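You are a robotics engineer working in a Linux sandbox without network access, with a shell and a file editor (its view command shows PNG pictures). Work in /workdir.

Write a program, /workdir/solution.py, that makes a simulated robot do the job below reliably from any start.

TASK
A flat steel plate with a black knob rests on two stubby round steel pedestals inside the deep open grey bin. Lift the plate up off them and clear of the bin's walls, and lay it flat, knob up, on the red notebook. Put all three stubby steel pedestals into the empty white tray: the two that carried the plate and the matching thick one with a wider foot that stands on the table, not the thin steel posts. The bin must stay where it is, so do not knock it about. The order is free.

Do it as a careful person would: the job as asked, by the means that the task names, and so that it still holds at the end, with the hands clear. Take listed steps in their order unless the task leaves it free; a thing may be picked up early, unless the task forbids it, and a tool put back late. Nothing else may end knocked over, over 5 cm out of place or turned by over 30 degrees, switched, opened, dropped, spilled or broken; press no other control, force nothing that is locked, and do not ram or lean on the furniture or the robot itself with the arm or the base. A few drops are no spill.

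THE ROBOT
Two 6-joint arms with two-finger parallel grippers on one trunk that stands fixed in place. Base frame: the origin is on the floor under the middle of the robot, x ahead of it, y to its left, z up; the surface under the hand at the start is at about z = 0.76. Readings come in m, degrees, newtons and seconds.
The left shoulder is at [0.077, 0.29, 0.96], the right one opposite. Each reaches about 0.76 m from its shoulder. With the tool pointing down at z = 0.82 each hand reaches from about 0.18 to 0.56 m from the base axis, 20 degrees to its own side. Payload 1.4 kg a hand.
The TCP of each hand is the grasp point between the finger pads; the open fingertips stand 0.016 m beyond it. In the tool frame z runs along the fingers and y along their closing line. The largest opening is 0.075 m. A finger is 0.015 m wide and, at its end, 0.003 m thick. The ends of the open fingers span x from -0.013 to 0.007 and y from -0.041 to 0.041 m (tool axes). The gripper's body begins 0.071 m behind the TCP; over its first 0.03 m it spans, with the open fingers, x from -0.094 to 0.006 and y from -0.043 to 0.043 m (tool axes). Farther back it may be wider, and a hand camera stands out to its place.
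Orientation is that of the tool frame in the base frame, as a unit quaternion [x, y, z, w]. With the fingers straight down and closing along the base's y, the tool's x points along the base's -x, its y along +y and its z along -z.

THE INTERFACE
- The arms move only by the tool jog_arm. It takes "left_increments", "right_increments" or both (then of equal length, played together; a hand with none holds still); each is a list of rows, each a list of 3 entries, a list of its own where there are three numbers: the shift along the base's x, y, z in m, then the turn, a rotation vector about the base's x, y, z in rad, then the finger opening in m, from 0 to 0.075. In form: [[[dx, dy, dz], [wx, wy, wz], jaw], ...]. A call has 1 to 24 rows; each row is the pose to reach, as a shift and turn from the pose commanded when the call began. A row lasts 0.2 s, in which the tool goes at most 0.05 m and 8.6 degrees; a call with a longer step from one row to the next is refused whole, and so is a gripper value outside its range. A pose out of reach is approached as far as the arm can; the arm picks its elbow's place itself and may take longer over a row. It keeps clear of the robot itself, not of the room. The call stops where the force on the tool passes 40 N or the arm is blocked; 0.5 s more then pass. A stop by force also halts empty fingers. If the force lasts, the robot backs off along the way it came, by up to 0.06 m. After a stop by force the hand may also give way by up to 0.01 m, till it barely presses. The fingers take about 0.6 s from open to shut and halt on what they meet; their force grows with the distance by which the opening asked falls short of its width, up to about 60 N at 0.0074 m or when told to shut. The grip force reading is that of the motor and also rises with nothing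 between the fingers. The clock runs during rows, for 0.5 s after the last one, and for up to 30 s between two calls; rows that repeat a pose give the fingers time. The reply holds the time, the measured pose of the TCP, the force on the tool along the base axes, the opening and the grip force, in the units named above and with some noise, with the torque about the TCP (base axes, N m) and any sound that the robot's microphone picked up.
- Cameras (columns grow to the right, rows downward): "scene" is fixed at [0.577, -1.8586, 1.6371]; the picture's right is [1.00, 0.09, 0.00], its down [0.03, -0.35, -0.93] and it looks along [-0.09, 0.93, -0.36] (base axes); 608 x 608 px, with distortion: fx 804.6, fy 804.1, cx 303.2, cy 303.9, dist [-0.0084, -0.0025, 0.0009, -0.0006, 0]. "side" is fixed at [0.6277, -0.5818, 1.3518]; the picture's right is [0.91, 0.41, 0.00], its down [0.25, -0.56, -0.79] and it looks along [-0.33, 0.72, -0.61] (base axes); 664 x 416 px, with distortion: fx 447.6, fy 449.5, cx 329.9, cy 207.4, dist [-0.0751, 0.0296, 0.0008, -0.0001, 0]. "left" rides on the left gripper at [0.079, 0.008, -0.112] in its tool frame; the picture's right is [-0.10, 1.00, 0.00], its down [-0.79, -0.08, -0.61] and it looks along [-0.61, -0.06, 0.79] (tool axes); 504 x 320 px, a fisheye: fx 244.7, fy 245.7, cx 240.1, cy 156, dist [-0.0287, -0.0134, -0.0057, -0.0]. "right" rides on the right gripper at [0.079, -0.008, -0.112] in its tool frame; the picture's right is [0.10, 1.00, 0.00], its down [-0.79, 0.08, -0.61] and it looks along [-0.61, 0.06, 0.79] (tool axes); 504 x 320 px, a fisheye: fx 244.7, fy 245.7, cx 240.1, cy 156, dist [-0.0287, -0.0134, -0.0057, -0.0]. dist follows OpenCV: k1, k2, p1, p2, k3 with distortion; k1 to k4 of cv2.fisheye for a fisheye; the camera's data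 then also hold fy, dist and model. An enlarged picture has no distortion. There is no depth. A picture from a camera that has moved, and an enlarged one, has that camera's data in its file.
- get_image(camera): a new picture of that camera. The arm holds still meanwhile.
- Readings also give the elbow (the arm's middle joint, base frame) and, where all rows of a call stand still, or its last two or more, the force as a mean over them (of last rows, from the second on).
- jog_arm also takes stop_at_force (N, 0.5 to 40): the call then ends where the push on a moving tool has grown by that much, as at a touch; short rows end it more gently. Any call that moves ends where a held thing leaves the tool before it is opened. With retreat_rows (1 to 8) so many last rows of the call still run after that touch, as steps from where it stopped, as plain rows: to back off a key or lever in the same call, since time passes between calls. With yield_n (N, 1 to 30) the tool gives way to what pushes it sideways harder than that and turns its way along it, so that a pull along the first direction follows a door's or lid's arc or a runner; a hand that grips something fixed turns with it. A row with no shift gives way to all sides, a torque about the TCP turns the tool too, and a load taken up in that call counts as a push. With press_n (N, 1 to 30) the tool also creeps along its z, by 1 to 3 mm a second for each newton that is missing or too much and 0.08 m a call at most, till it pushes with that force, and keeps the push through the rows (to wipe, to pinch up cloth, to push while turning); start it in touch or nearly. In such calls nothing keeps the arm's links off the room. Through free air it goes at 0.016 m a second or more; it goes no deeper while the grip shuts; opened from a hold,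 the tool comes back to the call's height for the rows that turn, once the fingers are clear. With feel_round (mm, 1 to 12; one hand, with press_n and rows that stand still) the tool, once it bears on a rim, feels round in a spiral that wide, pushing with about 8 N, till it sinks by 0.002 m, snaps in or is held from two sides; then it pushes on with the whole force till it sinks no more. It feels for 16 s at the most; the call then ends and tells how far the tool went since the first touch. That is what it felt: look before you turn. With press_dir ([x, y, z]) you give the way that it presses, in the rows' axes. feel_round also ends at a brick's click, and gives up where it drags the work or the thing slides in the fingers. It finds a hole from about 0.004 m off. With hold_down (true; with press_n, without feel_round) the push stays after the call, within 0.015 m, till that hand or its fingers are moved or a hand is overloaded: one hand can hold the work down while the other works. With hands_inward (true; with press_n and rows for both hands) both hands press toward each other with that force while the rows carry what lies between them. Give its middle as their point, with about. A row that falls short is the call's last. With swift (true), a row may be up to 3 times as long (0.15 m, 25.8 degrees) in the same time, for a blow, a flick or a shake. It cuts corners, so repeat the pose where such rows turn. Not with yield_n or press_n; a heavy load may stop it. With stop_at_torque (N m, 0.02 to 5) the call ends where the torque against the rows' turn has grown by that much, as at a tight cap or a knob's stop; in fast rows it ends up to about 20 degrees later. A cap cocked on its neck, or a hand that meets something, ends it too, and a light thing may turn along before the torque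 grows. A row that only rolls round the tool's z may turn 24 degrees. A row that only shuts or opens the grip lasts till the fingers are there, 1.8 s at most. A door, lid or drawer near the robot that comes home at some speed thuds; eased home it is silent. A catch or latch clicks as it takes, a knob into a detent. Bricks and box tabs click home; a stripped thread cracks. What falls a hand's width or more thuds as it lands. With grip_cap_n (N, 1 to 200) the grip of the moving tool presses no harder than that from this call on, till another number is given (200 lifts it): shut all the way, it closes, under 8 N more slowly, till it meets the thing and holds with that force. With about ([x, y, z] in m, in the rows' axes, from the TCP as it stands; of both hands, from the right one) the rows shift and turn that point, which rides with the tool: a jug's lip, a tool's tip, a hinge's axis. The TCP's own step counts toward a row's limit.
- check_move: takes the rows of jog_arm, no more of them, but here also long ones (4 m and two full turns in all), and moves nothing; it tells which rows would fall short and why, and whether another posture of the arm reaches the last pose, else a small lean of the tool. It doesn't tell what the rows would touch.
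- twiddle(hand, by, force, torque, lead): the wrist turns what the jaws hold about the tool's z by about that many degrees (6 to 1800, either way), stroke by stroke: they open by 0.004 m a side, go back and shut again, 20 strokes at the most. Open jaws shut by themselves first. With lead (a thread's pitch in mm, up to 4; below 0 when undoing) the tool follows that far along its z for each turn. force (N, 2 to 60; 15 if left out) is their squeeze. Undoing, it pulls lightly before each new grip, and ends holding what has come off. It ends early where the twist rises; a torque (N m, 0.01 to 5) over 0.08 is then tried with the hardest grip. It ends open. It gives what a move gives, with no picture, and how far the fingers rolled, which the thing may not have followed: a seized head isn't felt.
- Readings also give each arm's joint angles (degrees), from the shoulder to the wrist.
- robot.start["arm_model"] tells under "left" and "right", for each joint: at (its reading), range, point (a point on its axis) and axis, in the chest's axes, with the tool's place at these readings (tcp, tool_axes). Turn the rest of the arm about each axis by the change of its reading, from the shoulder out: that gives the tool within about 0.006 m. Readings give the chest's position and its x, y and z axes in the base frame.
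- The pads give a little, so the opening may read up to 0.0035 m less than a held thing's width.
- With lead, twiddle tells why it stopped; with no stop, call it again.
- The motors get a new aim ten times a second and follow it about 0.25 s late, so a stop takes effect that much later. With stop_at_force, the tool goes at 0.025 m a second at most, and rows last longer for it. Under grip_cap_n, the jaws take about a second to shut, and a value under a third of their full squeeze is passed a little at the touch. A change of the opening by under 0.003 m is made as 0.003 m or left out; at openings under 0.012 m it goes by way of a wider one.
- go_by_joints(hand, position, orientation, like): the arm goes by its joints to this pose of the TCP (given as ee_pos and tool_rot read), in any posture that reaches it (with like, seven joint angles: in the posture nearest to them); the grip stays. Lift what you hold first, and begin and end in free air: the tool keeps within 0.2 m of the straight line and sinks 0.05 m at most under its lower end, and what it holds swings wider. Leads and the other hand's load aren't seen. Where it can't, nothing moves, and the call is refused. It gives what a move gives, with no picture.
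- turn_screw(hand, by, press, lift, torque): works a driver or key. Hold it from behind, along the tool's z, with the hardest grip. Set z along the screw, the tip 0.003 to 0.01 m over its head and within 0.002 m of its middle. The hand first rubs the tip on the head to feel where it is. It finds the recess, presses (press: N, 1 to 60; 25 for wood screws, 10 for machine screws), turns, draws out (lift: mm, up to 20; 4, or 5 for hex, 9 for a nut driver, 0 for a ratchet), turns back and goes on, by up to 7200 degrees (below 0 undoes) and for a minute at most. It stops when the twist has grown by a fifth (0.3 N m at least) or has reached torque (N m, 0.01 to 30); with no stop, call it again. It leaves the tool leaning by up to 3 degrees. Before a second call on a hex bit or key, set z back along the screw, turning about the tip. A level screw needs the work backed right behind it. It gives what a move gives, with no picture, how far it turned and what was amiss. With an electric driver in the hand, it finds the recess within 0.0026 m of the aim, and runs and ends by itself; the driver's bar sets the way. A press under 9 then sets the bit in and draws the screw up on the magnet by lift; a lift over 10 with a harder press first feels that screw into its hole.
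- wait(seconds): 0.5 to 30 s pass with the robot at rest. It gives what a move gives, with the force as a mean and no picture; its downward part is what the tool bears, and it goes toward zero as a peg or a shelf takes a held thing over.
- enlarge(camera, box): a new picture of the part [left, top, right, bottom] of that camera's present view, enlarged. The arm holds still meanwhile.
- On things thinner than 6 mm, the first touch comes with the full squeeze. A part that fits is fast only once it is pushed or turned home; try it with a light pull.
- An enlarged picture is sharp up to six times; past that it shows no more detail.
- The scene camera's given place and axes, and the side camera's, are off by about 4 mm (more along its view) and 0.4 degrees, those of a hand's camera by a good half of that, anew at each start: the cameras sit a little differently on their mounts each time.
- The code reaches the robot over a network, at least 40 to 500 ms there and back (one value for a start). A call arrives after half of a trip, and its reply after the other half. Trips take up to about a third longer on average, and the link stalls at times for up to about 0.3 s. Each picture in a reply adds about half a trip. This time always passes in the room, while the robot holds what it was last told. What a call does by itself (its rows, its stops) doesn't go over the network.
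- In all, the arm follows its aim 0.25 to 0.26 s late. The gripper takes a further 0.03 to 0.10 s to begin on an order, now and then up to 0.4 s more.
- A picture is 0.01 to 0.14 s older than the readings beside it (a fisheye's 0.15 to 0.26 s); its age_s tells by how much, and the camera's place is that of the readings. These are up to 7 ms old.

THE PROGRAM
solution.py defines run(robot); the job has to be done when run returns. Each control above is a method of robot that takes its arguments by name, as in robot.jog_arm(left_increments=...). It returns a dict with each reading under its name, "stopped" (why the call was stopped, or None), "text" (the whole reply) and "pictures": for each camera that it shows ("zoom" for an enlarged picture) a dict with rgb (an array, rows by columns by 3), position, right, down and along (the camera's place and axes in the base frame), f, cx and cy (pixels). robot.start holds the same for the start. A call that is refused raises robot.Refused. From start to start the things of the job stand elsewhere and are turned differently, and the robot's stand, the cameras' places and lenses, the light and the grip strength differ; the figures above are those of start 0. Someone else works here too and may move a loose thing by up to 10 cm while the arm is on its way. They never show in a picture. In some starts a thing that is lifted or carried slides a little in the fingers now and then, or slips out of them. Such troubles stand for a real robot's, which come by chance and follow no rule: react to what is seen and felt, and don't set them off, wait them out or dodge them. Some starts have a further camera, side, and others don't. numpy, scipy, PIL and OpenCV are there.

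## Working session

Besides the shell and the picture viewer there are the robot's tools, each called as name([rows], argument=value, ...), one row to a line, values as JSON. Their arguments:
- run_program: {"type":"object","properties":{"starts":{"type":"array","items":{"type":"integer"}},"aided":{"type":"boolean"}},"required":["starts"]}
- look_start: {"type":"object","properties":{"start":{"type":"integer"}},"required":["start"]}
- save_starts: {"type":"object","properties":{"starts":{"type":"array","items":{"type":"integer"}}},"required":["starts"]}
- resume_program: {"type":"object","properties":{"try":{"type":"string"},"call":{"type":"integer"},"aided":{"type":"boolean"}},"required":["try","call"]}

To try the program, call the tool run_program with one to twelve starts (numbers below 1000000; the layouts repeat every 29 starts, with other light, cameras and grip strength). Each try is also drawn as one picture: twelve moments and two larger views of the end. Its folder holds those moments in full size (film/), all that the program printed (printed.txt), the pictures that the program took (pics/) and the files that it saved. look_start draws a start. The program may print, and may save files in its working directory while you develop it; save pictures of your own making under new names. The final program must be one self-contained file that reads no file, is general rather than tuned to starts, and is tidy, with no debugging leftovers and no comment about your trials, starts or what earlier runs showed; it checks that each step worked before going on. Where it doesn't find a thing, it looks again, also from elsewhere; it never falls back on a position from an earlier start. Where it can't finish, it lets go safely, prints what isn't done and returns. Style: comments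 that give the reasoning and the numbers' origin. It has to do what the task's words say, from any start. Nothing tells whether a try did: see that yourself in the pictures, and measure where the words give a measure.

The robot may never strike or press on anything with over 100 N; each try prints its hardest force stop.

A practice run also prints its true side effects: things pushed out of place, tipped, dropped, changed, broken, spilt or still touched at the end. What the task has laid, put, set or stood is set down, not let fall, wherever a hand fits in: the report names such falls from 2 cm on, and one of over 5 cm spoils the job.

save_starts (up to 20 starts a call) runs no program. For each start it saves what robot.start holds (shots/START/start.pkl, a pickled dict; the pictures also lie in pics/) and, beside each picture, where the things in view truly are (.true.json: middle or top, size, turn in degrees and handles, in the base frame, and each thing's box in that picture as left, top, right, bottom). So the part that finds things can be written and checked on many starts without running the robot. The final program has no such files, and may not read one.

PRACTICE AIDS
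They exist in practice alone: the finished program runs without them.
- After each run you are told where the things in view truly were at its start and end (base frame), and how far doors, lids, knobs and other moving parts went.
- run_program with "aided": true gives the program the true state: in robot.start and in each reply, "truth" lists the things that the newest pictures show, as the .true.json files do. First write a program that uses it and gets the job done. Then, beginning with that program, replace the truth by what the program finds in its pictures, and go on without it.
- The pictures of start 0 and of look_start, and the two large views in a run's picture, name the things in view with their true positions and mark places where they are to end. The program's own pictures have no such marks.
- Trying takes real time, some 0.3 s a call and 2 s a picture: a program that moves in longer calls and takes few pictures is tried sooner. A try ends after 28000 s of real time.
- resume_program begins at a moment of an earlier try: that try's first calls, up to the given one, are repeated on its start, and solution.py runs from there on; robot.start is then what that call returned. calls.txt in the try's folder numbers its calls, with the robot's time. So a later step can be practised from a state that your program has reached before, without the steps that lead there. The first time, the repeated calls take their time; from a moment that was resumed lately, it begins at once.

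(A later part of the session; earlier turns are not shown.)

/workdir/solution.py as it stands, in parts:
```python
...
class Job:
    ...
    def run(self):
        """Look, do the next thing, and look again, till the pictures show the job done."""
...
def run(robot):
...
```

```bash
cd /workdir && cat src/e_plan.py src/f_job.py src/z_dev_*.py
```

```text
# ------------------------------------------------------------------------- planning
# A block is an upright obstacle: x, y, yaw, half length, half width, rounding, height of top.
def block(frame, middle, half, top, rounding=0.0):
    return (*(frame[:2] + turn(UP, frame[3])[:2, :2] @ middle), frame[3], *half, rounding, top)


def wall_blocks(frame, half, thick, top, front):
    x, y = half
    return [block(frame, (-x, 0), (thick, y), top), block(frame, (x, 0), (thick, y), top),
            block(frame, (0, y), (x, thick), top), block(frame, (0, -y), (x, thick), front)]


def scene_blocks(scene, carried=None):
    """All that a hand must keep clear of, except the thing that it carries.

    Flat tops are entered 5 mm too low, since the finger ends work that close above them.
    """
    blocks = [(0.5, 0, 0, 1, 1, 0, TABLE - 0.005),
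              (scene.far_edge() + 0.2, 0, 0, 0.2, 1, 0, TABLE + 0.2),      # as high as a bottle
              (0, 0, 0, 0.18, 0.5, 0, 0.91),                   # the beam that carries the arms
              block(scene.book, (0, 0), BOOK_HALF, BOOK_TOP - 0.005),
              *scene.walls()]
    for thing in scene.things():
        if thing is not carried:
            blocks += thing.blocks()
    return blocks


def crowding(blocks, points, radii=0.0):
    """Risk that a set of balls touches a block: 1 just before it, falling by e every 4 mm.

    That is about the error of a position here, from the pictures and friction together.
    """
    x, y, z = np.moveaxis(points, -1, 0).astype(np.float32)
    radii, total = np.float32(radii), 0
    for bx, by, yaw, half_x, half_y, rounding, top in np.array(blocks, np.float32):
        u = np.maximum(abs((x - bx) * np.cos(yaw) + (y - by) * np.sin(yaw)) - half_x, 0)
        v = np.maximum(abs((y - by) * np.cos(yaw) - (x - bx) * np.sin(yaw)) - half_y, 0)
        side, above = np.maximum(np.sqrt(u * u + v * v) - rounding, 0), np.maximum(z - top, 0)
        gap = (np.sqrt(side * side + above * above) - radii).min(-1)
        total = total + np.exp(-gap / 0.004) + 2 * (gap <= 0)
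    return total


def higher_than(height, blocks):
    """What is no higher than a load's underside is its support, not an obstacle."""
    return [b for b in blocks if b[6] > height + 0.002]


def strain(play):
    """Risk of a pose near the end of the reach, where a stretched arm follows badly."""
    return np.exp(np.minimum((0.002 - play) / 0.006, 5))


class Router:
    """Rates poses and finds ways for one hand, with or without a load, among blocks."""

    def __init__(self, arm, blocks, jaw, load=None):
        other_hand = (arm.parking[0] - 0.04, -arm.parking[1], 0, 0, 0, 0.13, 2.0)
        self.arm, self.blocks, self.hand, self.load = arm, [*blocks, other_hand], hand_shape(jaw), load

    def hand_risk(self, poses):
        q, play = self.arm.solve(poses)
        total = strain(play)
        ok = total < 3                                         # the others need no closer look
        # Balls of 5 cm cover the two wrist motors and the lower forearm.
        grip, _, joints = self.arm.chain.forward(q[ok])
        forearm = np.linspace(joints[:, 3], joints[:, 2], 6, axis=1)[:, :3]
        links = np.concatenate([joints[:, 4:5], forearm], 1) + (poses[ok, :3] - grip)[:, None]
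        points = np.concatenate([in_hand(poses[ok], self.hand[:, :3]), links], 1)
        total[ok] += crowding(self.blocks, points, np.r_[self.hand[:, 3], [0.05] * 4])
        return total

    def load_risk(self, poses, resting=None):
        """What is no higher than the load's underside in its resting pose is its support."""
        if self.load is None:
            return np.zeros(len(poses))
        support = 0 if resting is None else in_hand(resting, self.load)[:, 2].min()
        return crowding(higher_than(support, self.blocks), in_hand(poses, self.load))

    def escape(self, pose):
        """Poses up from one into free air, a centimetre apart, and their risks.

        Each step may shift and turn a little, to stay between the walls and within the
        reach, which shrinks with height.  Only near the thing must the fingers go straight.
        """
        moves = np.array([(x, y, 0.01, *turns) for turns in [(0, 0, 0), *0.05 * np.eye(3), *-0.05 * np.eye(3)]
                          for x, y in [(0, 0), *circle(0.003, 8), *circle(0.007, 8)]])
        detour = 5 * np.hypot(moves[:, 0], moves[:, 1]) + abs(moves[:, 3:]) @ (0.3, 0.6, 0.7)
        along_pads = np.r_[0.01 * np.tan(pose[5]) * np.array([np.sin(pose[3]), -np.cos(pose[3])]), moves[0, 2:]]
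        touching = self.load_risk(pose[None], pose)            # a wall that it lies against
        poses, risks = [pose], [0.0]
        while poses[-1][2] < FREE_AIR:
            straight = len(poses) < (3 if self.load is None else 2)
            choice = poses[-1] + (along_pads[None] if straight else moves)
            hand, load = self.hand_risk(choice), self.load_risk(choice, pose)
            best = np.argmin(hand + load + detour[:len(choice)])
            poses.append(choice[best])
            risks.append(hand[best] + max(load[best] - touching[0], 0))
        return np.array(poses), np.maximum.accumulate(risks)

    def route(self, start, goal):
        """The risk of the best way, and its three legs: up, across and down."""
        (up, up_risk), (down, down_risk) = self.escape(start), self.escape(goal)
        best = (np.inf,)
        for height in np.arange(max(start[2], goal[2]) + 0.03, FREE_AIR + 0.1, 0.01)[:20]:
            i, j = (min(np.searchsorted(leg[:, 2], height), len(leg) - 1) for leg in (up, down))
            across = densify(np.array([up[i], down[j]]), 0.008, 0.06)
            # On the move the hand may sag by a centimetre; twice that is a little safer.
            level, sagged, low = ((self.hand_risk(way) + self.load_risk(way)).max()
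                                  for way in (across, raised(across, -0.012), raised(across, -0.025)))
            risk = max(up_risk[i], down_risk[j], level, sagged)
            cost = risk + 0.1 * min(low, 1) + 0.5 * height
            if cost < best[0]:
                best = (cost, risk, (up[:i + 1], across, down[j::-1]))
        return best[1:]


class Carry(NamedTuple):
    cost: float = np.inf                # risk, awkwardness and dislike of the result together
    risk: float = np.inf
    arm: Arm = None
    thing: Thing = None
    pick: np.ndarray = None
    place: np.ndarray = None
    load: np.ndarray = None             # the thing's hull in tool axes


def plan_carry(arm, scene, thing, spots, dislike):
    """The best way for this arm to carry a thing to one of the spots (x, y, z of a support).

    `dislike(frame)` is the cost of leaving it in that frame.  The tilt changes from the pick
    to the place by as much as the thing leans, so that it comes down level.
    """
    tilts, headings = np.radians(np.arange(-24, 50, 4)), np.radians(np.arange(-120, 121, 5))
    rest, hull = scene_blocks(scene, thing), thing.hull()
    empty = Router(arm, rest, JAW_OPEN)

    def hand_costs(poses):
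        flat = poses.reshape(-1, 6)
        grip = flat[0, :3]
        # It must be possible to lift there as well: over the rim, if it is in the bin.
        lift = BIN_RIM + 0.02 - grip[2] - hull[:, 2].min() if scene.in_bin(grip) else 0.03
        risk = empty.hand_risk(flat) + 0.2 * np.tanh(strain(arm.solve(raised(flat, lift))[1]))
        outward = np.arctan2(*(grip - arm.chain.points[0])[1::-1])
        comfort = 0.2 * flat[:, 4] ** 2 + 0.02 * (flat[:, 3] - outward) ** 2 + 0.6 * abs(flat[:, 5])
        return (risk + comfort).reshape(poses.shape[:-1])

    picks = grid(*thing.grip()[:, None], headings, tilts, spread(0.45, 0.09)).reshape(len(headings), len(tilts), -1, 6)
    picks[..., 2] += 0.006 * abs(picks[..., 5])                # a roll lowers one finger
    axis, up = (vector @ tool_axes(picks) for vector in (thing.axis(), thing.up()))
    # The tilt at which it would hang level.  Outside these bounds the hand meets the plate.
    slants = np.arctan2(-up[..., 0], -up[..., 2])
    # The closing line should be square to the thing's axis; the fingers put a little right.
    pick_costs = np.where((slants < -0.44) | (slants > 1.15), np.inf,
                          hand_costs(picks) + (axis[..., 1] / thing.SKEW) ** 2)
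    best_roll = (*np.indices(pick_costs.shape[:2]), pick_costs.argmin(2))
    picks, slants, pick_costs = picks[best_roll], slants[best_roll], pick_costs[best_roll]
    if pick_costs.min() > 3:
        return Carry()
    # A plate that leans a lot may be brought down on one edge, to tip flat from there.
    miss = np.maximum(abs(tilts - slants[..., None]) - 0.036, 0)
    lean_costs = (miss / (0.02 + 0.6 * thing.lean())) ** 2
    grips = spots - hull[:, 2].min() * UP
    places = np.array([grid(*grip[:, None], headings, tilts, [0]).reshape(picks.shape) for grip in grips])
    place_costs = np.array([hand_costs(poses) for poses in places])
    turns = np.r_[headings[0] - headings[:0:-1], headings - headings[0]]
    hulls = hull @ turn(UP, turns).swapaxes(1, 2)
    load_costs = np.array([crowding(higher_than(spot[2], rest), grip + hulls)
                           + [dislike(np.r_[spot, thing.frame[3] + angle, 0, 0]) for angle in turns]
                           for spot, grip in zip(spots, grips)])
    index = np.arange(len(headings))
    load_costs = load_costs[:, index - index[:, None] + index[-1]]
    options = []
    for t, u in np.ndindex(len(tilts), len(tilts)):
        # Axes of the table: spot, heading at the pick, heading at the place.
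        costs = (pick_costs[:, t] + lean_costs[:, t, u])[:, None] + place_costs[:, None, :, u] + load_costs
        s, a, b = np.unravel_index(costs.argmin(), costs.shape)
        options.append((costs.min(), picks[a, t], slants[a, t], places[s, b, u], spots[s]))
    best = Carry()
    for cost, pick, slant, place, spot in sorted(options, key=lambda option: option[0])[:6 + int(30 * thing.lean())]:
        if cost < min(best.cost, 3):
            load = hull @ tool_axes(np.r_[pick[:4], slant, 0])
            place = raised(place, spot[2] - in_hand(place, load)[:, 2].min())
            loaded = Router(arm, rest, 2 * POST_R, load)
            risk = max(loaded.route(pick, place)[0], *empty.hand_risk(np.array([pick, place])),
                       loaded.load_risk(place[None], place)[0])
            if cost + risk < best.cost:
                best = Carry(cost + risk, risk, arm, thing, pick, place, load)
    return best


# -------------------------------------------------------------------------- the job
def viewpoint(arm, target, heading):
    """A pose in free air, facing about that way, from which the hand's camera sees a target."""
    poses = grid([0], [0], [FREE_AIR], heading + spread(1.0, 0.1), spread(0.35, 0.035) + 0.35, [0])
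    headings, tilts = poses[:, 3:5].T
    camera = apply(tool_axes(poses), arm.mount)
    # The fingers leave the picture free from 2 to 33 degrees ahead of their own direction.
    ahead = (FREE_AIR + camera[:, 2] - target[2]) * np.tan(tilts + 0.36)
    poses[:, :2] = target[:2] - camera[:, :2] - ahead[:, None] * np.c_[np.cos(headings), np.sin(headings)]
    cost = (abs(headings - heading) + tilts + strain(arm.solve(poses)[1] - 0.01)
            + 50 * np.maximum(0.28 - poses[:, 0], 0))          # nearer is the robot's own beam
    return poses[cost.argmin()]


class Job:
    def __init__(self, robot):
        self.robot = robot
        self.left, self.right = Arm(robot, "left"), Arm(robot, "right")
        self.scene = Scene()
        self.last = None                    # the arm that worked last, once both are calibrated
        self.focus = None                   # where it last was at work

    # ---- looking
    def tour(self, arm, swing):
        """Pictures of one arm's side of the bench; it ends out of the other arm's way."""
        scene = self.scene
        tray, bin_, book = (np.r_[usual if frame is None else frame[:2], TRAY_RIM] for frame, usual in (
            (scene.tray, (0.5, 0.05)), (scene.bin, (0.5, -0.15)), (scene.book, (0.47, 0.28))))
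        tray = tray - (0.03, 0, 0)                             # with the bench in front of it
        if arm is self.right:
            targets = [(tray, 0.15), (bin_ + (0, 0.02, 0.03), 0.7), (bin_ + (0, -0.02, 0.03), 1.45)]
        else:
            targets = [(tray, -0.3), (tray, -1.2), (book, -0.3)]
        if self.focus is not None and arm is self.last:
            targets = [(self.focus, heading) for heading in (-0.5, 0.5)] + targets
        views = []
        arm.jaw = JAW_WIDE
        for target, heading in targets:
            arm.fly(viewpoint(arm, target, heading + swing))
            seen = arm.look(None if target is book else target)
            views += seen if len(seen[0].holes) else []
        arm.fly(arm.parking)
        return views

    def prepare(self, swing):
        """Calibrate both arms and bring them into one frame; gives their pictures."""
        for arm in (self.left, self.right):
            arm.fly(raised(arm.pose(), max(arm.parking[2] - arm.pose()[2], 0)), arm.parking)
        views = {}
        for arm in (self.right, self.left):
            views[arm] = [view for view in arm.look() if len(view.holes)] + self.tour(arm, swing)
            if len(arm.sightings) < 3:
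                raise Trouble(f"the {arm.side} camera doesn't show the bench well enough")
            arm.fit_mount(views[arm])
            arm.count_cells()
        self.left.renumber(grid_offset(views[self.right], views[self.left]))
        self.last = self.right
        return views[self.right] + views[self.left]

    def survey(self, swing):
        other = self.left if self.last is self.right else self.right
        return self.tour(self.last, swing) + self.tour(other, swing)

    # ---- deciding
    def plate_is_done(self):
        """Level, at the notebook's height, and with nearly all of it on the notebook."""
        plate = self.scene.plate
        return (plate.lean() < 0.05 and abs(plate.frame[2] - BOOK_TOP) < 0.006
                and inside(self.scene.book, (0.02, 0.025), plate.frame))

    def undone(self):
        missing = 3 - sum(map(self.scene.in_tray, self.scene.pedestals))
        return (([] if self.plate_is_done() else ["the plate is not on the notebook"])
                + ([f"{missing} of the pedestals are not in the tray"] if missing else []))

    def errands(self):
        """What could be carried next, best first, as (thing, spots, dislike)."""
        scene, plate = self.scene, self.scene.plate

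        def spots(frame, xs, ys, z):
            return to_world(frame, grid(xs, ys, [z - TABLE]))

        if not self.plate_is_done():
            yield (plate, spots(scene.book, [0], [0], BOOK_TOP),
                   lambda frame: 3 * wrap(frame[3] - scene.book[3], np.pi) ** 2)
            # Neither arm may reach both the plate and the notebook.  The empty tray, between
            # them, is the one free place large enough to change hands.
            if plate.lean() < 0.2 and np.linalg.norm(plate.frame[:2] - scene.tray[:2]) > 0.05:
                shifts = spread(0.03, 0.015)
                yield plate, spots(scene.tray, shifts, shifts, TRAY_RIM), self.wobble
            # A leaning plate is first laid flat on the bench, to be gripped anew.
            if plate.lean() > 0.05 or scene.in_bin(plate.frame):
                yield (plate, self.bare_spots(plate.frame, 2),
                       lambda frame: 8 * (1 - self.bareness(to_world(frame, Plate.BASE))))
            return
        # The back of the bin allows the least tilt, so the least reach: it has first choice.
        waiting = sorted((p for p in scene.pedestals if not scene.in_tray(p)),
                         key=lambda p: -to_frame(scene.bin, p.frame)[1] if scene.in_bin(p.frame) else 1)
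        for pedestal in waiting:
            # Three rows 44 mm apart leave room for the fingers between any two pedestals.
            yield (pedestal, spots(scene.tray, spread(0.044, 0.022), spread(0.02, 0.01), TRAY_FLOOR),
                   lambda frame: 15 * abs(wrap(to_frame(scene.tray, frame)[0], 0.044)))
        # A grip that fits the bin may not reach the tray: then it is changed on the bench.
        for pedestal in waiting:
            if np.linalg.norm(pedestal.frame[:2] - scene.tray[:2]) > 0.17 or scene.in_bin(pedestal.frame):
                yield pedestal, self.bare_spots(scene.tray - (0.08, 0, 0, 0, 0, 0), 1), lambda _: 0.2

    def wobble(self, frame):
        """Cost of resting the plate on the tray's rim, from how well its middle is supported."""
        rim = to_world(self.scene.tray, TRAY_SHAPE[:, :3])
        under = rim[inside(frame, np.subtract(PLATE_HALF, 0.006), rim), :2]    # 6 mm for errors
        if len(under) < 3:
            return 9
        margin = cv2.pointPolygonTest(cv2.convexHull(under.astype(np.float32)), tuple(frame[:2]), True)
        return np.exp(min((0.012 - margin) / 0.008, 3))

    def bareness(self, points):
        """The share of some points that lie where the bench's holes have been seen."""
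        return np.mean([tuple(cell) in self.scene.bare for cell in np.round(points[:, :2] / PITCH).astype(int)])

    def bare_spots(self, near, cells):
        """The nearest places on the bench with so many bare cells to every side."""
        around = PITCH * grid(spread(cells, 1), spread(cells, 1))
        places = PITCH * np.array(sorted(self.scene.bare))
        places = places[[self.bareness(place + around) > 0.95 for place in places]]
        places = places[np.linalg.norm(places - near[:2], axis=1).argsort()[:24]]
        return np.c_[places, np.full(len(places), TABLE)]

    def choose(self, daring):
        """The first errand that is easy for an arm, or else the least costly one."""
        best = Carry()
        for thing, spots, dislike in self.errands():
            plans = [plan_carry(arm, self.scene, thing, spots, dislike) for arm in (self.left, self.right) if len(spots)]
            print("   choice", thing.NAME, [(round(float(c[0]), 2), round(float(c[1]), 2)) for c in plans])  # DEV
            best = min([best] + [plan for plan in plans if plan.risk < daring], key=lambda plan: plan.cost)
            if best.cost < 0.7 and best.risk < 0.25:           # over 5.5 mm of room everywhere
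                break
        if best.arm is None:
            raise Trouble("there is no safe way to go on")
        return best

    # ---- carrying
    def pick_up(self, arm, thing, pick):
        """Go to a thing, look at it once more and grip it.  Gives the pose of the grip."""
        _, (up, across, down) = Router(arm, scene_blocks(self.scene), JAW_OPEN).route(arm.pose(), pick)
        # The last look is from 6 cm above, or from higher up if the bin's wall is in the way.
        top = (thing.grip() + 0.006 * UP)[None, None]
        shown = [k for k in range(len(down) - 6) if Finder([], self.scene.bin).sight(arm.view_from(down[k]), top)[1] > 0]
        hover = max(shown, default=0)
        arm.jaw = JAW_OPEN
        arm.fly(*up[1:], *across)
        if shown:
            arm.follow(down[:hover + 1], rest=2)
            finder = Finder(arm.look(), self.scene.bin)
            shifts = grid(spread(0.008, 0.001), spread(0.008, 0.001), [0], [0], [0], [0])
            scores = finder.score(thing.SHAPE, thing.frame + shifts)
            print("   hover", len(down) - 1 - hover, round(float(scores.max()), 2), (1e3 * shifts[scores.argmax()][:2]).round(1))  # DEV
            if scores.max() < 0.16:                            # an empty place scores about 0.1
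                raise Trouble(f"the {thing.NAME} is no longer there")
            if scores.max() > 0.3:                             # else too little of it shows
                down = down + shifts[scores.argmax()]
        arm.follow(down[hover:-3], 0.01)
        arm.settle(down[-4])                                   # the last pose above the thing
        arm.follow(down[-4:], 0.01)
        arm.settle(down[-1])
        arm.set_jaw(0)
        print("   grip", arm.width(), arm.reply[arm.side + "_grasp_force"], (1e3 * (arm.pose() - down[-1])).round(1))  # DEV
        if not thing.WIDTHS[0] < arm.width() < thing.WIDTHS[1]:
            raise Trouble(f"the fingers missed the {thing.NAME}")
        return down[-1]

    def lower(self, arm, place, reach):
        """Go down from 24 mm above a pose till the hand stops following; gives its height there.

        The force reading is mostly friction, but the soft arm simply stays behind its
        command.  Well above the expected height, a short stall may be mere backlash.
        """
        step, heights = 0.004, []
        arm.settle(raised(place, 0.024), 0.002)
        for level in np.arange(0.02, -reach, -step):
            arm.play([arm.solve(raised(place, level))[0] + arm.bias], rest=0)
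            heights.append(arm.pose()[2] - place[2])
            print(f"     down {level * 1e3:.0f}", (1e3 * (arm.pose() - place)).round(1), arm.reply[arm.side + "_ft_force"])  # DEV
            steps = 2 if abs(heights[-1]) < 0.006 else 6
            if len(heights) > steps and heights[-1 - steps] - heights[-1] < 0.2 * steps * step:
                break
        # Take back the push, or the hand would spring down as the fingers open.
        arm.play([arm.solve(raised(place, level + (steps - 0.5) * step))[0] + arm.bias], rest=0)
        return heights[-1]

    def deliver(self, arm, router, start, place):
        _, (up, across, down) = router.route(start, place)
        arm.creep(up)
        arm.settle(up[-1], 0.005)
        arm.follow(across)
        print("   across", arm.width(), (1e3 * (arm.pose() - across[-1])).round(1))  # DEV
        arm.creep(down[:-3])
        if self.lower(arm, place, 0.06) > 0.019:               # more than a grip can slide
            raise Trouble("something is in the way of the load")
        arm.set_jaw(JAW_OPEN)
        print("     open", (1e3 * (arm.pose() - place)).round(1), arm.reply[arm.side + "_ft_force"], arm.width())  # DEV

    def carry(self, plan):
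        arm, thing, scene = plan.arm, plan.thing, self.scene
        print(f"{arm.robot.now:.0f}s CARRY", arm.side, type(thing).__name__, (plan.pick * [1, 1, 1, 57.3, 57.3, 57.3]).round(3), (plan.place * [1, 1, 1, 57.3, 57.3, 57.3]).round(3), round(float(plan.risk), 2))  # DEV
        self.last, self.focus = arm, thing.grip()
        pick = self.pick_up(arm, thing, plan.pick)
        router = Router(arm, scene_blocks(scene, thing), 2 * POST_R, plan.load)
        try:
            self.deliver(arm, router, pick, plan.place)
        except Trouble as trouble:
            if not arm.holds():
                raise
            print("Putting it back, as", trouble)
            self.deliver(arm, router, arm.pose(), pick)
        finally:
            # Set down or lost, it is now somewhere below the hand.
            thing.frame[:2] = arm.pose()[:2]
            self.focus = np.r_[thing.frame[:2], TABLE + POST_H / 2]

    def withdraw(self, arm):
        """Let go, on whatever lies below if something is still held, and rise into free air."""
        if arm.holds():
            self.lower(arm, raised(arm.pose(), -0.024), arm.pose()[2] - TABLE)
        if arm.jaw < JAW_OPEN:
            arm.set_jaw(JAW_OPEN)
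        if arm.pose()[2] < FREE_AIR - 0.015:
            arm.bias = arm.command - arm.joints()              # start from just where it is
            way = Router(arm, scene_blocks(self.scene), arm.jaw).escape(arm.pose())[0]
            narrow = len(way) if self.scene.in_bin(way[0]) else 5
            arm.creep(way[:narrow])
            if len(way) > narrow:
                arm.follow(way[narrow - 1:])

    def run(self):
        """Look, do the next thing, and look again, till the pictures show the job done."""
        undone, failures = ["nothing has been moved"], 0
        for _ in range(25):                                    # five times what it takes if all goes well
            # After a failure it looks from other sides, and accepts less room round the hand.
            swing, daring = (0, 0.25, -0.25, 0.5, -0.5, 0)[failures], min(0.6 + 0.3 * failures, 1.5)
            try:
                if self.last is None:
                    views = self.prepare(swing)
                else:
                    self.withdraw(self.last)
                    views = self.survey(swing)
                self.scene.update(views)
                undone = self.undone()
                if not undone:
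                    print("Done: the plate lies on the notebook and three pedestals are in the tray.")
                    return
                self.carry(self.choose(daring))
                failures = 0
            except (Trouble, self.robot.Refused) as trouble:
                print(f"{self.robot.now:.0f}s", end=" ")  # DEV
                print(f"Trouble: {trouble}.")
                failures += 1
                if failures > 5:
                    break
        try:
            if self.last is not None:
                self.withdraw(self.last)
        except (Trouble, self.robot.Refused) as trouble:
            undone.append(f"the hand could not be taken clear, as {trouble}")
        print("Not done, as last seen:", "; ".join(undone) + ".")

def inject():
    """practice only: let go of the load on the way, to exercise the recovery"""
    play, deliver = Arm.play, Job.deliver
    st = dict(n=0, left=-1, rng=None)
    def deliver2(self, arm, router, start, place):
        if st["rng"] is None:
            st["rng"] = np.random.default_rng(int(self.robot.start["pictures"]["left"]["rgb"].sum()))
        plate = len(router.load) > 100
        st["left"] = -1
        if st["n"] < DROPS and st["rng"].random() < (P_PLATE if plate else P_PED):
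            st["left"] = int(st["rng"].integers(2, 13 if self.scene.in_bin(start) else 7))
        try:
            return deliver(self, arm, router, start, place)
        finally:
            st["left"] = -1
    def play2(self, *a, **k):
        play(self, *a, **k)
        st["left"] -= 1
        if st["left"] == 0 and self.holds():
            st["n"] += 1
            print("INJECTED drop at", self.pose().round(3))
            self.set_jaw(0.036); self.set_jaw(0)
            raise Trouble("dropped on purpose")
    Arm.play, Job.deliver = play2, deliver2
DROPS, P_PLATE, P_PED = 2, 0.55, 0.5
inject()


# ---- development only
import pickle, time
class Logged:
    def __init__(self, robot):
        self._r = robot; self.start = robot.start; self.Refused = robot.Refused
        self.log = [("start", {}, robot.start)]; self.now = 0
    def __getattr__(self, name):
        f = getattr(self._r, name)
        def call(**kw):
            o = f(**kw); self.log.append((name, kw, o)); self.now = o.get("time_s", self.now); return o
        return call
    def save(self):
        for _, _, o in self.log:
            o.pop("text", None)
            for p in o.get("pictures", {}).values():
                p["png"] = cv2.imencode(".png", p.pop("rgb"))[1]
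        pickle.dump(self.log, open("log.pkl", "wb"))

def run(robot):
    np.set_printoptions(suppress=True, linewidth=200)
    robot = Logged(robot)
    import builtins
    notes = open("notes.txt", "w")
    def say(*a, **k):
        builtins.print(*a, file=notes, flush=True, **k)
        if not str(a[0]).startswith((" ", "offset")) and "CARRY" not in str(a[0]):
            builtins.print(*a, **k)
    run.__globals__["print"] = say
    try:
        Job(robot).run()
    finally:
        robot.save()

def run(robot):
    robot = Logged(robot)
    try:
        P = lambda x, y, z, h, t: np.array([x, y, z, np.radians(h), np.radians(t)])
        tours = {"right": [P(.28,-.34,1.02,30,25), P(.42,-.30,1.02,70,15), P(.44,-.2,1.0,80,15), P(.40,-.14,1.0,20,10), P(.34,0,1.0,15,10)],
                 "left": [P(.30,.34,1.02,-25,20), P(.36,.28,1.0,0,5), P(.43,.24,1.0,-70,10), P(.38,.08,1.0,-45,15), P(.33,.04,1.0,-10,5)]}
        arms = {s: Arm(robot, s) for s in tours}
        for s, a in arms.items():
            a.jaw = JAW_WIDE
            p = a.pose(); q = p.copy(); q[2] = max(p[2], 1.0)
            a.follow([p, q, tours[s][0]], step=0.03)
        for s, a in arms.items():
            V = []
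            for p in tours[s]:
                a.follow([a.pose(), p], step=0.03, rest=2)
                v = a.look(); V.append(v)
                print(s, v.locked, len(getattr(v, "holes", [])), ((a.pose() - p) * [1e3, 1e3, 1e3, 57.3, 57.3]).round(1), robot.now)
            a.fit_mount(V)
            print("mount", ((a.mount - a.given_mount) * 1e3).round(1))
            a.follow([a.pose(), tours[s][0]], step=0.03)
            for k in range(4):
                print(" settle", ((a.pose() - tours[s][0]) * [1e3, 1e3, 1e3, 57.3, 57.3]).round(1), robot.now)
                a.play([a.command + 0.8 * (a.solve(tours[s][0])[0] - a.joints())], rest=0)
    finally:
        robot.save()
```

```bash
cd /workdir && cat > final.sh <<'EOF'
#!/bin/sh
cd /workdir
cat src/a_*.py src/b_*.py src/c_*.py src/d_find.py src/d_things.py src/e_*.py src/f_*.py | grep -v '# DEV$' > solution.py
printf '\n\ndef run(robot):\n    Job(robot).run()\n' >> solution.py
python3 -c "import ast;ast.parse(open('solution.py').read())"; wc -l solution.py; grep -n "DEV\|robot.now" solution.py; awk 'length>110{print FILENAME": "FNR": "length}' solution.py
EOF
chmod +x final.sh && ./final.sh; python3 -m pyflakes solution.py 2>&1 | head; cat runs/014_start19/notes.txt | tail -60 | cut -c1-200; cat dev_g6.py dev_p3.py dev_s1.py dev_n.sh
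```

```text
1396 solution.py
solution.py: 402: 125
solution.py: 694: 114
solution.py: 883: 124
solution.py: 884: 117
solution.py: 927: 112
solution.py: 938: 115
solution.py: 939: 119
solution.py: 1033: 112
solution.py: 1092: 119
solution.py: 1124: 117
solution.py: 1254: 112
solution.py: 1268: 121
solution.py: 1282: 121
python3.13: No module named pyflakes
   Pedestal 0.18 [ 0.6193 -0.0369  0.7606  0.      0.      0.    ]
   FallenPedestal 0.18 [ 0.6091 -0.0408  0.7786  0.      0.2736  1.6646]
   FallenPedestal 0.18 [ 0.5867 -0.2521  0.7788  0.     -1.7857 -0.0504]
   Pedestal 0.15 [0.2768 0.2967 0.7644 0.     0.     0.    ]
   FallenPedestal 0.15 [ 0.3345  0.415   0.7806  0.     -0.6172 -1.496 ]
   FallenPedestal 0.13 [ 0.6039  0.0121  0.7735  0.     -1.8993 -0.0307]
   Pedestal 0.13 [0.3955 0.3806 0.7648 0.     0.     0.    ]
   FallenPedestal 0.12 [0.6009 0.1136 0.7792 0.     1.6092 0.2333]
   FallenPedestal 0.12 [ 0.6255  0.3271  0.7796  0.      1.4163 -0.8558]
   Pedestal 0.1 [0.3705 0.4299 0.759  0.     0.     0.    ]
   Pedestal 0.1 [0.3714 0.3857 0.7594 0.     0.     0.    ]
   Pedestal 0.07 [0.4008 0.2913 0.7598 0.     0.     0.    ]
   choice pedestal [(inf, inf), (inf, inf)]
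   choice pedestal [(inf, inf), (inf, inf)]
937s Trouble: there is no safe way to go on.
   [left lock 153] [ 0.1  1.   0.1 -1.1 -0.   0.9]
   [left lock 87] [-0.2  0.1  0.2  0.   0.6 -0.3]
   [left lock 139] [-0.1 -1.   0.1  1.5 -1.2 -1.2]
   [left lock 82] [-0.3  0.4 -0.4  0.1 -0.4 -0.2]
   [left lock 173] [ 0.4 -0.5  0.  -2.8 -0.2 -1.2]
   [right lock 89] [-0.4 -0.8  0.1  0.2 -1.6 -2.9]
   [right lock 92] [ 0.1 -0.1  0.1 -0.1  1.3  0.8]
   [right lock 55] [-0.3  0.6 -0.2 -0.9 -0.7  0.2]
   bin 0.5 [ 0.5396 -0.1383  0.76    0.0024]
   notebook 0.55 [0.5116 0.3307 0.76   0.9759]
   plate 0.19 0.08 [0.4826 0.3008 0.8013 1.0082 0.     0.    ]
   plate 0.53 0.48 [0.5165 0.331  0.7717 0.9762 0.     0.    ]
   tray 0.47 [0.549  0.063  0.76   0.0001]
   Pedestal 0.46 [0.5492 0.0623 0.7643 0.     0.     0.    ]
   Pedestal 0.37 [0.5071 0.0657 0.7637 0.     0.     0.    ]
   Pedestal 0.21 [ 0.4805 -0.052   0.7594  0.      0.      0.    ]
   Pedestal 0.2 [ 0.4805 -0.077   0.762   0.      0.      0.    ]
   Pedestal 0.14 [0.329  0.4155 0.7637 0.     0.     0.    ]
   Pedestal 0.1 [0.6332 0.0257 0.765  0.     0.     0.    ]
   Pedestal 0.05 [ 0.6537 -0.0051  0.7623  0.      0.      0.    ]
   Pedestal -0.02 [0.6093 0.0939 0.7579 0.     0.     0.    ]
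   Pedestal 0.46 [0.5492 0.0623 0.7643 0.     0.     0.    ]
   Pedestal 0.37 [0.5071 0.0657 0.7637 0.     0.     0.    ]
   FallenPedestal 0.34 [ 0.5698 -0.1985  0.7779  0.     -0.5661  1.5232]
   FallenPedestal 0.26 [ 0.3436  0.4203  0.7798  0.     -0.2831 -1.5382]
   FallenPedestal 0.24 [ 0.5888 -0.2523  0.775   0.     -1.6574 -0.0101]
   Pedestal 0.21 [ 0.4805 -0.052   0.7594  0.      0.      0.    ]
   FallenPedestal 0.2 [ 0.5091  0.101   0.7779  0.     -0.0914 -1.7426]
   Pedestal 0.2 [ 0.4805 -0.077   0.762   0.      0.      0.    ]
   FallenPedestal 0.18 [ 0.5922 -0.1822  0.7733  0.     -1.5348 -0.1746]
   FallenPedestal 0.16 [ 0.6474 -0.021   0.7762  0.     -1.5747 -0.0097]
   FallenPedestal 0.15 [0.6037 0.1138 0.7762 0.     1.6941 0.4823]
   Pedestal 0.14 [0.329  0.4155 0.7637 0.     0.     0.    ]
   FallenPedestal 0.13 [ 0.658   0.0875  0.7795  0.     -0.4327 -1.7995]
   Pedestal 0.1 [0.6332 0.0257 0.765  0.     0.     0.    ]
   FallenPedestal 0.1 [ 0.2404  0.2474  0.7765  0.     -0.4716  1.7505]
   FallenPedestal 0.09 [ 0.6073  0.01    0.7753  0.     -1.6329 -0.0155]
   FallenPedestal 0.07 [ 0.6651 -0.4864  0.7811  0.      0.4398 -1.6058]
   FallenPedestal 0.06 [ 0.6258  0.0625  0.7757  0.     -0.0081  1.7353]
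   Pedestal 0.05 [ 0.6537 -0.0051  0.7623  0.      0.      0.    ]
   Pedestal -0.02 [0.6093 0.0939 0.7579 0.     0.     0.    ]
   choice pedestal [(inf, inf), (inf, inf)]
   choice pedestal [(inf, inf), (inf, inf)]
997s Trouble: there is no safe way to go on.
Not done, as last seen: 1 of the pedestals are not in the tray.
exec(open('dev_c.py').read())
for n in (sys.argv[1:] or NAMES):
    S=Scene();row=[]
    for gi,V,T in groups(n,'survey'):
        V=[v for v in V if v.locked];log=[]
        if len(V)<8 or len(V)>13: continue
        print=lambda *a:log.append(a)
        try: S.update(V)
        except Trouble as e: row.append('%d TROUBLE %s'%(gi,e));continue
        print=builtins.print
        e=lambda f,t:1e3*np.linalg.norm(f[:2]-t['centre'][:2])
        big=max(e(S.bin,T['parts bin']),e(S.tray,T['drying tray']),e(S.book,T['notebook']),e(to_world(S.plate.frame,[[0,0,.014]])[0],T['bath lid']) if 'bath lid' in T else 0)
        sc=[a[2] for a in log if len(a)>2 and 'Pedestal' in str(a[1])]
        pe=[min(e(to_world(p.frame,[[0,0,.019]])[0],q) for q in T['peds']) for p in S.pedestals]
        row.append('%d:%.0f %d/%d e%.0f %s'%(gi,big,len(pe),len(T['peds']),max(pe,default=0),'.'.join('%02d'%(100*x) for x in sorted(sc)[::-1][max(len(pe)-1,0):len(pe)+1])))
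    builtins.print(n[6:-4],' | '.join(row),flush=True)
import pickle,time,sys,builtins
from dev_log import source
from dev_lay import truth
exec(source('abcdef'))
np.set_printoptions(precision=3,suppress=True,linewidth=200)
def job_of(s):
    T=truth(s);st=pickle.load(open(f'shots/{s}/start.pkl','rb'))
    class Rb: start=st
    J=Job(Rb);sc=J.scene
    f=lambda t:np.r_[t.get('centre',t.get('top'))[:2],.76,np.radians(t['yaw']),0,0]
    sc.bin=f(T['parts bin']);sc.tray=f(T.get('drying tray') or T['traytop']);sc.book=f(T['notebook'])
    sc.plate=Plate(sc.bin+[0,-.005,.042,0,0,0])
    sc.pedestals=[Pedestal([*p[:2],.76,0,0,0]) for p in T['peds'] if p[2]<.78]
    sc.bare={(i,j) for i in range(int(round((sc.bin[0]-.1375)/PITCH+.1)),int((sc.bin[0]+.06)/PITCH)+1) for j in range(-22,20) if not any(inside(f,np.add(h,.004),np.array([i*PITCH,j*PITCH,.76])) for f,h in((sc.bin,BIN_HALF),(sc.tray,TRAY_HALF),(sc.book,BOOK_HALF)))}
    return J
print=lambda *a:None
def simulate(J,daring=.6,steps=9):
    sc=J.scene;out=[]
    for k in range(steps):
        if not J.undone(): break
        try: c=J.choose(daring)
        except Trouble as e: out.append('FAIL');break
        th=c.thing;d=np.degrees
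        out.append('%s%s t%.0f>%.0f h%.0f>%.0f %.2f/%.2f'%(c.arm.side[0],th.NAME[:2],d(c.pick[4]),d(c.place[4]),d(c.pick[3]),d(c.place[3]),c.cost,c.risk))
        was=sc.in_bin(th.frame) and th is sc.plate
        if isinstance(th,FallenPedestal):
            R=turn(UP,c.place[3]-c.pick[3]);th.frame[:3]=c.place[:3]+R@(th.frame[:3]-th.grip());th.frame[4:]=R[:2,:2]@th.frame[4:]
        else: th.frame=np.r_[c.place[:2],in_hand(c.place,c.load)[:,2].min(),th.frame[3]+c.place[3]-c.pick[3],0,0]
        if was: sc.pedestals+=[Pedestal(sc.bin+[0,y,.004,0,0,0]) for y in (-.05,0)]
    return out
if __name__=='__main__':
  for s in map(int,sys.argv[1:]):
    t=time.time();builtins.print(s,' | '.join(simulate(job_of(s))),'%.0fs'%(time.time()-t),flush=True)
import pickle,glob,numpy as np
for d in sorted(glob.glob('runs/0*_start*/log.pkl')):
    try: L=pickle.load(open(d,'rb'))
    except Exception: continue
    z0={}
    for i,(n,k,o) in enumerate(L):
        for s in('left','right'):
            if s+'_increments' in k:
                if k[s+'_increments'][-1][2]>0: z0.pop(s,None)
                else: z0.setdefault(s,(o[s+'_ee_pos'],o['time_s']))
                if o.get('stopped') and 'left the tool' in o['stopped'] and s in z0:
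                    after={}
                    for _,_,p in L[i:i+25]:
                        for t in p.get('truth',[]):
                            if t['name'] in('bath lid','tall pedestal') and t.get('tilt',0)>3: after[t['name']]=(t['centre'],t['tilt'])
                    print(d[5:-8],i,s,'from',z0[s][0],'moved',(1e3*(np.array(o[s+'_ee_pos'])-z0[s][0])).round(),'after %.0fs'%(o['time_s']-z0[s][1]),after)
#!/bin/sh
# short digest of runs' notes
for d in "$@"; do echo "== $d"; grep -E "CARRY|Trouble|Putting|hover|grip|open|Done|Not done" $d/notes.txt | sed 's/  */ /g; s/\.00[0-9]//g' | cut -c1-150; done
```

run_program(starts=[25,26,27,28])

```text
start 25: the program ran to its end; ended at 597 s after 346 calls; force stops 0; side effects: none; picture: runs/015_start25/film.png
truly, at the start (base frame, m): bath lid middle [0.5, -0.205, 0.816], turned -90.0 degrees; notebook middle [0.457, 0.22, 0.766], turned -85.0 degrees; drying tray top [0.521, 0.019, 0.761], turned 177.0 degrees; tall pedestal middle [0.384, -0.006, 0.779], turned -28.0 degrees; drying tray middle [0.521, 0.019, 0.769], turned 177.0 degrees; lid middle [0.685, 0.185, 0.943], turned -90.0 degrees; deionised water bottle middle [0.685, 0.185, 0.854], turned -90.0 degrees; lid middle [0.67, 0.01, 0.81], turned -90.0 degrees; lab beaker middle [0.685, 0.09, 0.807], turned -90.0 degrees; parts bin middle [0.5, -0.2, 0.822], turned 0.0 degrees; crystal jar middle [0.67, 0.01, 0.786], turned -90.0 degrees; doubling crystal middle [0.67, 0.01, 0.769], turned -70.0 degrees; upper mirror knob middle [0.667, -0.432, 0.862], turned to 0.0 degrees (shut 0.0, open 120.0); cured mirror middle [0.633, -0.6, 0.768], turned -98.0 degrees
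truly, at the end (base frame, m): bath lid middle [0.461, 0.216, 0.787], turned -176.0 degrees; notebook middle [0.457, 0.22, 0.766], turned -85.0 degrees; tall pedestal middle [0.479, 0.013, 0.783], turned -175.0 degrees; drying tray top [0.521, 0.019, 0.761], turned 177.0 degrees; tall pedestal middle [0.526, 0.011, 0.783], turned -160.0 degrees; tall pedestal middle [0.569, 0.014, 0.783], turned 16.0 degrees; parts bin middle [0.5, -0.2, 0.822], turned 0.0 degrees; upper mirror knob middle [0.667, -0.432, 0.862], turned to 0.0 degrees (shut 0.0, open 120.0)
truly, parts that move: upper mirror knob turns from 0 (shut) to 120 (open) degrees: 0 at the start, 0 to 0 on the way, 0 at the end; lower mirror knob turns from 0 (shut) to 120 (open) degrees: 0 at the start, 0 to 0 on the way, 0 at the end
Done: the plate lies on the notebook and three pedestals are in the tray.

start 26: the program ran to its end; ended at 560 s after 376 calls; force stops 0; side effects: none; picture: runs/015_start26/film.png
truly, at the start (base frame, m): bath lid middle [0.5, -0.155, 0.816], turned -90.0 degrees; notebook middle [0.44, 0.277, 0.766], turned 5.0 degrees; drying tray top [0.53, 0.07, 0.761], turned -4.0 degrees; tall pedestal middle [0.39, -0.023, 0.779], turned 56.0 degrees; drying tray middle [0.53, 0.07, 0.769], turned -4.0 degrees; lid middle [0.685, 0.235, 0.943], turned -90.0 degrees; parts bin middle [0.5, -0.15, 0.822], turned 0.0 degrees; lid middle [0.67, 0.06, 0.81], turned -90.0 degrees; deionised water bottle middle [0.685, 0.235, 0.854], turned -90.0 degrees; lab beaker middle [0.685, 0.14, 0.807], turned -90.0 degrees; upper mirror knob middle [0.667, -0.382, 0.862], turned to 0.0 degrees (shut 0.0, open 120.0); crystal jar middle [0.67, 0.06, 0.786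], turned -90.0 degrees; cured mirror middle [0.633, -0.55, 0.768], turned -98.0 degrees
truly, at the end (base frame, m): bath lid middle [0.446, 0.276, 0.787], turned -84.0 degrees; notebook middle [0.44, 0.277, 0.766], turned 5.0 degrees; tall pedestal middle [0.488, 0.065, 0.783], turned -170.0 degrees; drying tray top [0.53, 0.07, 0.761], turned -4.0 degrees; tall pedestal middle [0.529, 0.061, 0.783], turned -160.0 degrees; tall pedestal middle [0.576, 0.055, 0.783], turned 46.0 degrees; upper mirror knob middle [0.667, -0.382, 0.862], turned to 0.0 degrees (shut 0.0, open 120.0); parts bin middle [0.5, -0.15, 0.822], turned 0.0 degrees; cured mirror middle [0.633, -0.55, 0.768], turned -98.0 degrees
truly, parts that move: upper mirror knob turns from 0 (shut) to 120 (open) degrees: 0 at the start, 0 to 0 on the way, 0 at the end; lower mirror knob turns from 0 (shut) to 120 (open) degrees: 0 at the start, 0 to 0 on the way, 0 at the end
Trouble: the pedestal is no longer there.
Done: the plate lies on the notebook and three pedestals are in the tray.

start 27: the program ran to its end; ended at 439 s after 281 calls; force stops 0; side effects: none; picture: runs/015_start27/film.png
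truly, at the start (base frame, m): bath lid middle [0.45, -0.105, 0.816], turned -90.0 degrees; notebook middle [0.377, 0.296, 0.766], turned 10.0 degrees; drying tray top [0.485, 0.099, 0.761], turned -10.0 degrees; tall pedestal middle [0.318, 0.1, 0.779], turned 88.0 degrees; drying tray middle [0.485, 0.099, 0.769], turned -10.0 degrees; cured mirror middle [0.583, -0.5, 0.768], turned -98.0 degrees; upper mirror knob middle [0.617, -0.332, 0.862], turned to 0.0 degrees (shut 0.0, open 120.0); lid middle [0.635, 0.285, 0.943], turned -90.0 degrees; parts bin middle [0.45, -0.1, 0.822], turned 0.0 degrees; lid middle [0.62, 0.11, 0.81], turned -90.0 degrees; deionised water bottle middle [0.635, 0.285, 0.854], turned -90.0 degrees; lower mirror knob middle [0.641, -0.308, 0.828], turned to 0.0 degrees (shut 0.0, open 120.0); lab beaker middle [0.635, 0.19, 0.807], turned -90.0 degrees; crystal jar middle [0.62, 0.11, 0.786], turned -90.0 degrees; waveplate lever middle [0.664, -0.528, 0.854], turned to -0.0 degrees (shut 0.0, open 46.0); hex key middle [0.585, -0.64, 0.762], turned -90.0 degrees
truly, at the end (base frame, m): bath lid middle [0.385, 0.295, 0.787], turned -79.0 degrees; notebook middle [0.377, 0.296, 0.766], turned 10.0 degrees; tall pedestal middle [0.442, 0.099, 0.783], turned -175.0 degrees; drying tray top [0.485, 0.099, 0.761], turned -10.0 degrees; tall pedestal middle [0.488, 0.101, 0.783], turned -165.0 degrees; tall pedestal middle [0.532, 0.101, 0.783], turned 148.0 degrees; upper mirror knob middle [0.617, -0.332, 0.862], turned to 0.0 degrees (shut 0.0, open 120.0); cured mirror middle [0.583, -0.5, 0.768], turned -98.0 degrees; lid middle [0.635, 0.285, 0.943], turned -90.0 degrees; waveplate lever middle [0.664, -0.528, 0.854], turned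 to -0.0 degrees (shut 0.0, open 46.0); lower mirror knob middle [0.641, -0.308, 0.828], turned to 0.0 degrees (shut 0.0, open 120.0); hex key middle [0.585, -0.64, 0.762], turned -90.0 degrees; parts bin middle [0.45, -0.1, 0.822], turned 0.0 degrees; deionised water bottle middle [0.635, 0.285, 0.854], turned -90.0 degrees
truly, parts that move: upper mirror knob turns from 0 (shut) to 120 (open) degrees: 0 at the start, 0 to 0 on the way, 0 at the end; lower mirror knob turns from 0 (shut) to 120 (open) degrees: 0 at the start, 0 to 0 on the way, 0 at the end; waveplate lever turns from 0 (shut) to 46 (open) degrees: -0 at the start, -0 to -0 on the way, -0 at the end
Done: the plate lies on the notebook and three pedestals are in the tray.

start 28: the program ran to its end; ended at 884 s after 453 calls; force stops 0; side effects: none; picture: runs/015_start28/film.png
truly, at the start (base frame, m): bath lid middle [0.45, -0.105, 0.816], turned -90.0 degrees; notebook middle [0.449, 0.341, 0.766], turned -129.0 degrees; drying tray top [0.46, 0.1, 0.761], turned 0.0 degrees; tall pedestal middle [0.335, 0.034, 0.779], turned 87.0 degrees; drying tray middle [0.46, 0.1, 0.769], turned 0.0 degrees; lid middle [0.635, 0.285, 0.943], turned -90.0 degrees; deionised water bottle middle [0.635, 0.285, 0.854], turned -90.0 degrees; lab beaker middle [0.635, 0.19, 0.807], turned -90.0 degrees; lid middle [0.62, 0.11, 0.81], turned -90.0 degrees; crystal jar middle [0.62, 0.11, 0.786], turned -90.0 degrees; doubling crystal middle [0.62, 0.11, 0.769], turned -70.0 degrees; thumbscrew middle [0.608, 0.033, 0.775], turned -90.0 degrees; parts bin middle [0.45, -0.1, 0.822], turned 0.0 degrees; upper mirror knob middle [0.617, -0.332, 0.862], turned to 0.0 degrees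 (shut 0.0, open 120.0); cured mirror middle [0.583, -0.5, 0.768], turned -98.0 degrees; thumbscrew middle [0.608, -0.013, 0.775], turned -90.0 degrees
truly, at the end (base frame, m): bath lid middle [0.456, 0.34, 0.787], turned -39.0 degrees; notebook middle [0.449, 0.341, 0.766], turned -129.0 degrees; tall pedestal middle [0.461, 0.103, 0.783], turned -160.0 degrees; drying tray top [0.46, 0.1, 0.761], turned 0.0 degrees; tall pedestal middle [0.167, 0.171, 0.058], turned -54.0 degrees; tall pedestal middle [0.423, 0.095, 0.783], turned 137.0 degrees; upper mirror knob middle [0.617, -0.332, 0.862], turned to 0.0 degrees (shut 0.0, open 120.0); cured mirror middle [0.583, -0.5, 0.768], turned -98.0 degrees; lid middle [0.635, 0.285, 0.943], turned -90.0 degrees; waveplate lever middle [0.663, -0.529, 0.854], turned to -0.0 degrees (shut 0.0, open 46.0); lower mirror knob middle [0.641, -0.308, 0.828], turned to 0.0 degrees (shut 0.0, open 120.0); hex key middle [0.585, -0.64, 0.762], turned -90.0 degrees; parts bin middle [0.45, -0.1, 0.822], turned 0.0 degrees; deionised water bottle middle [0.635, 0.285, 0.854], turned -90.0 degrees
truly, parts that move: upper mirror knob turns from 0 (shut) to 120 (open) degrees: 0 at the start, 0 to 0 on the way, 0 at the end; waveplate lever turns from 0 (shut) to 46 (open) degrees: -0 at the start, -0 to -0 on the way, -0 at the end; lower mirror knob turns from 0 (shut) to 120 (open) degrees: 0 at the start, 0 to 0 on the way, 0 at the end
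Trouble: the pedestal is no longer there.
Trouble: the left arm stopped in row 3 (left hand): the held thing left the tool; the commanded pose is now the measured one.
Trouble: there is no safe way to go on.
Trouble: there is no safe way to go on.
Trouble: there is no safe way to go on.
Trouble: there is no safe way to go on.
Trouble: there is no safe way to go on.
Not done, as last seen: 1 of the pedestals are not in the tray.
```

View /workdir/runs/015_start28/film.png

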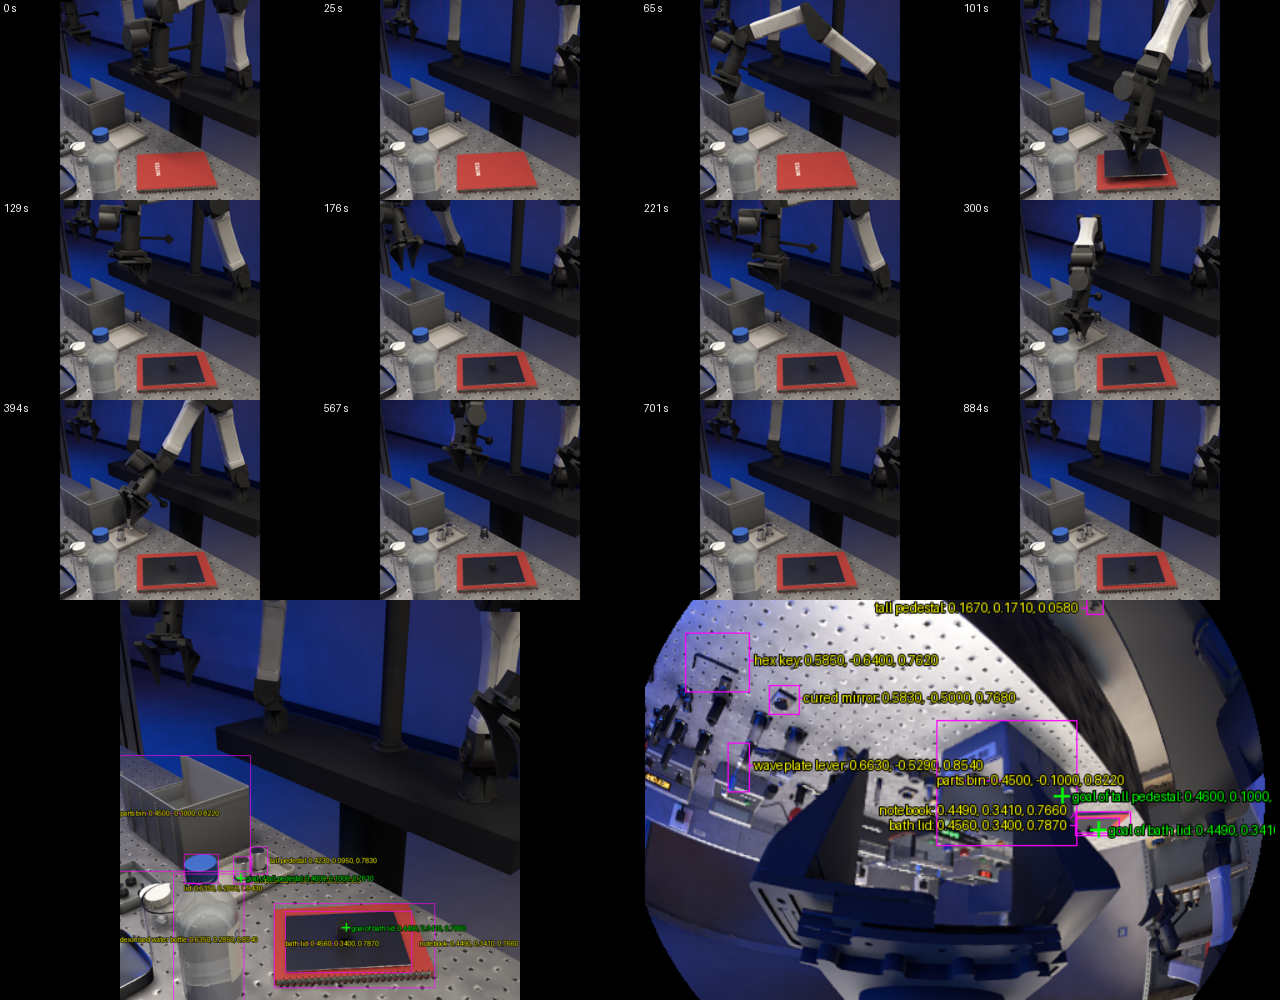

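```bash
cd /workdir && ls runs/015_start28 runs/015_start28/pics | head -30; grep -n -i "left the tool" -B12 -A4 runs/015_start28/calls.txt | cut -c1-260 | head -60
```

```text
runs/015_start28:
calls.txt
film
film.png
pics
printed.txt
solution.py

runs/015_start28/pics:
000_left.json
000_left.png
000_right.json
000_right.png
000_scene.json
000_scene.png
000_side.json
000_side.png
004_right.json
004_right.png
007_right.json
007_right.png
008_zoom.json
008_zoom.png
010_right.json
010_right.png
011_zoom.json
011_zoom.png
014_right.json
014_right.png
015_zoom.json
```

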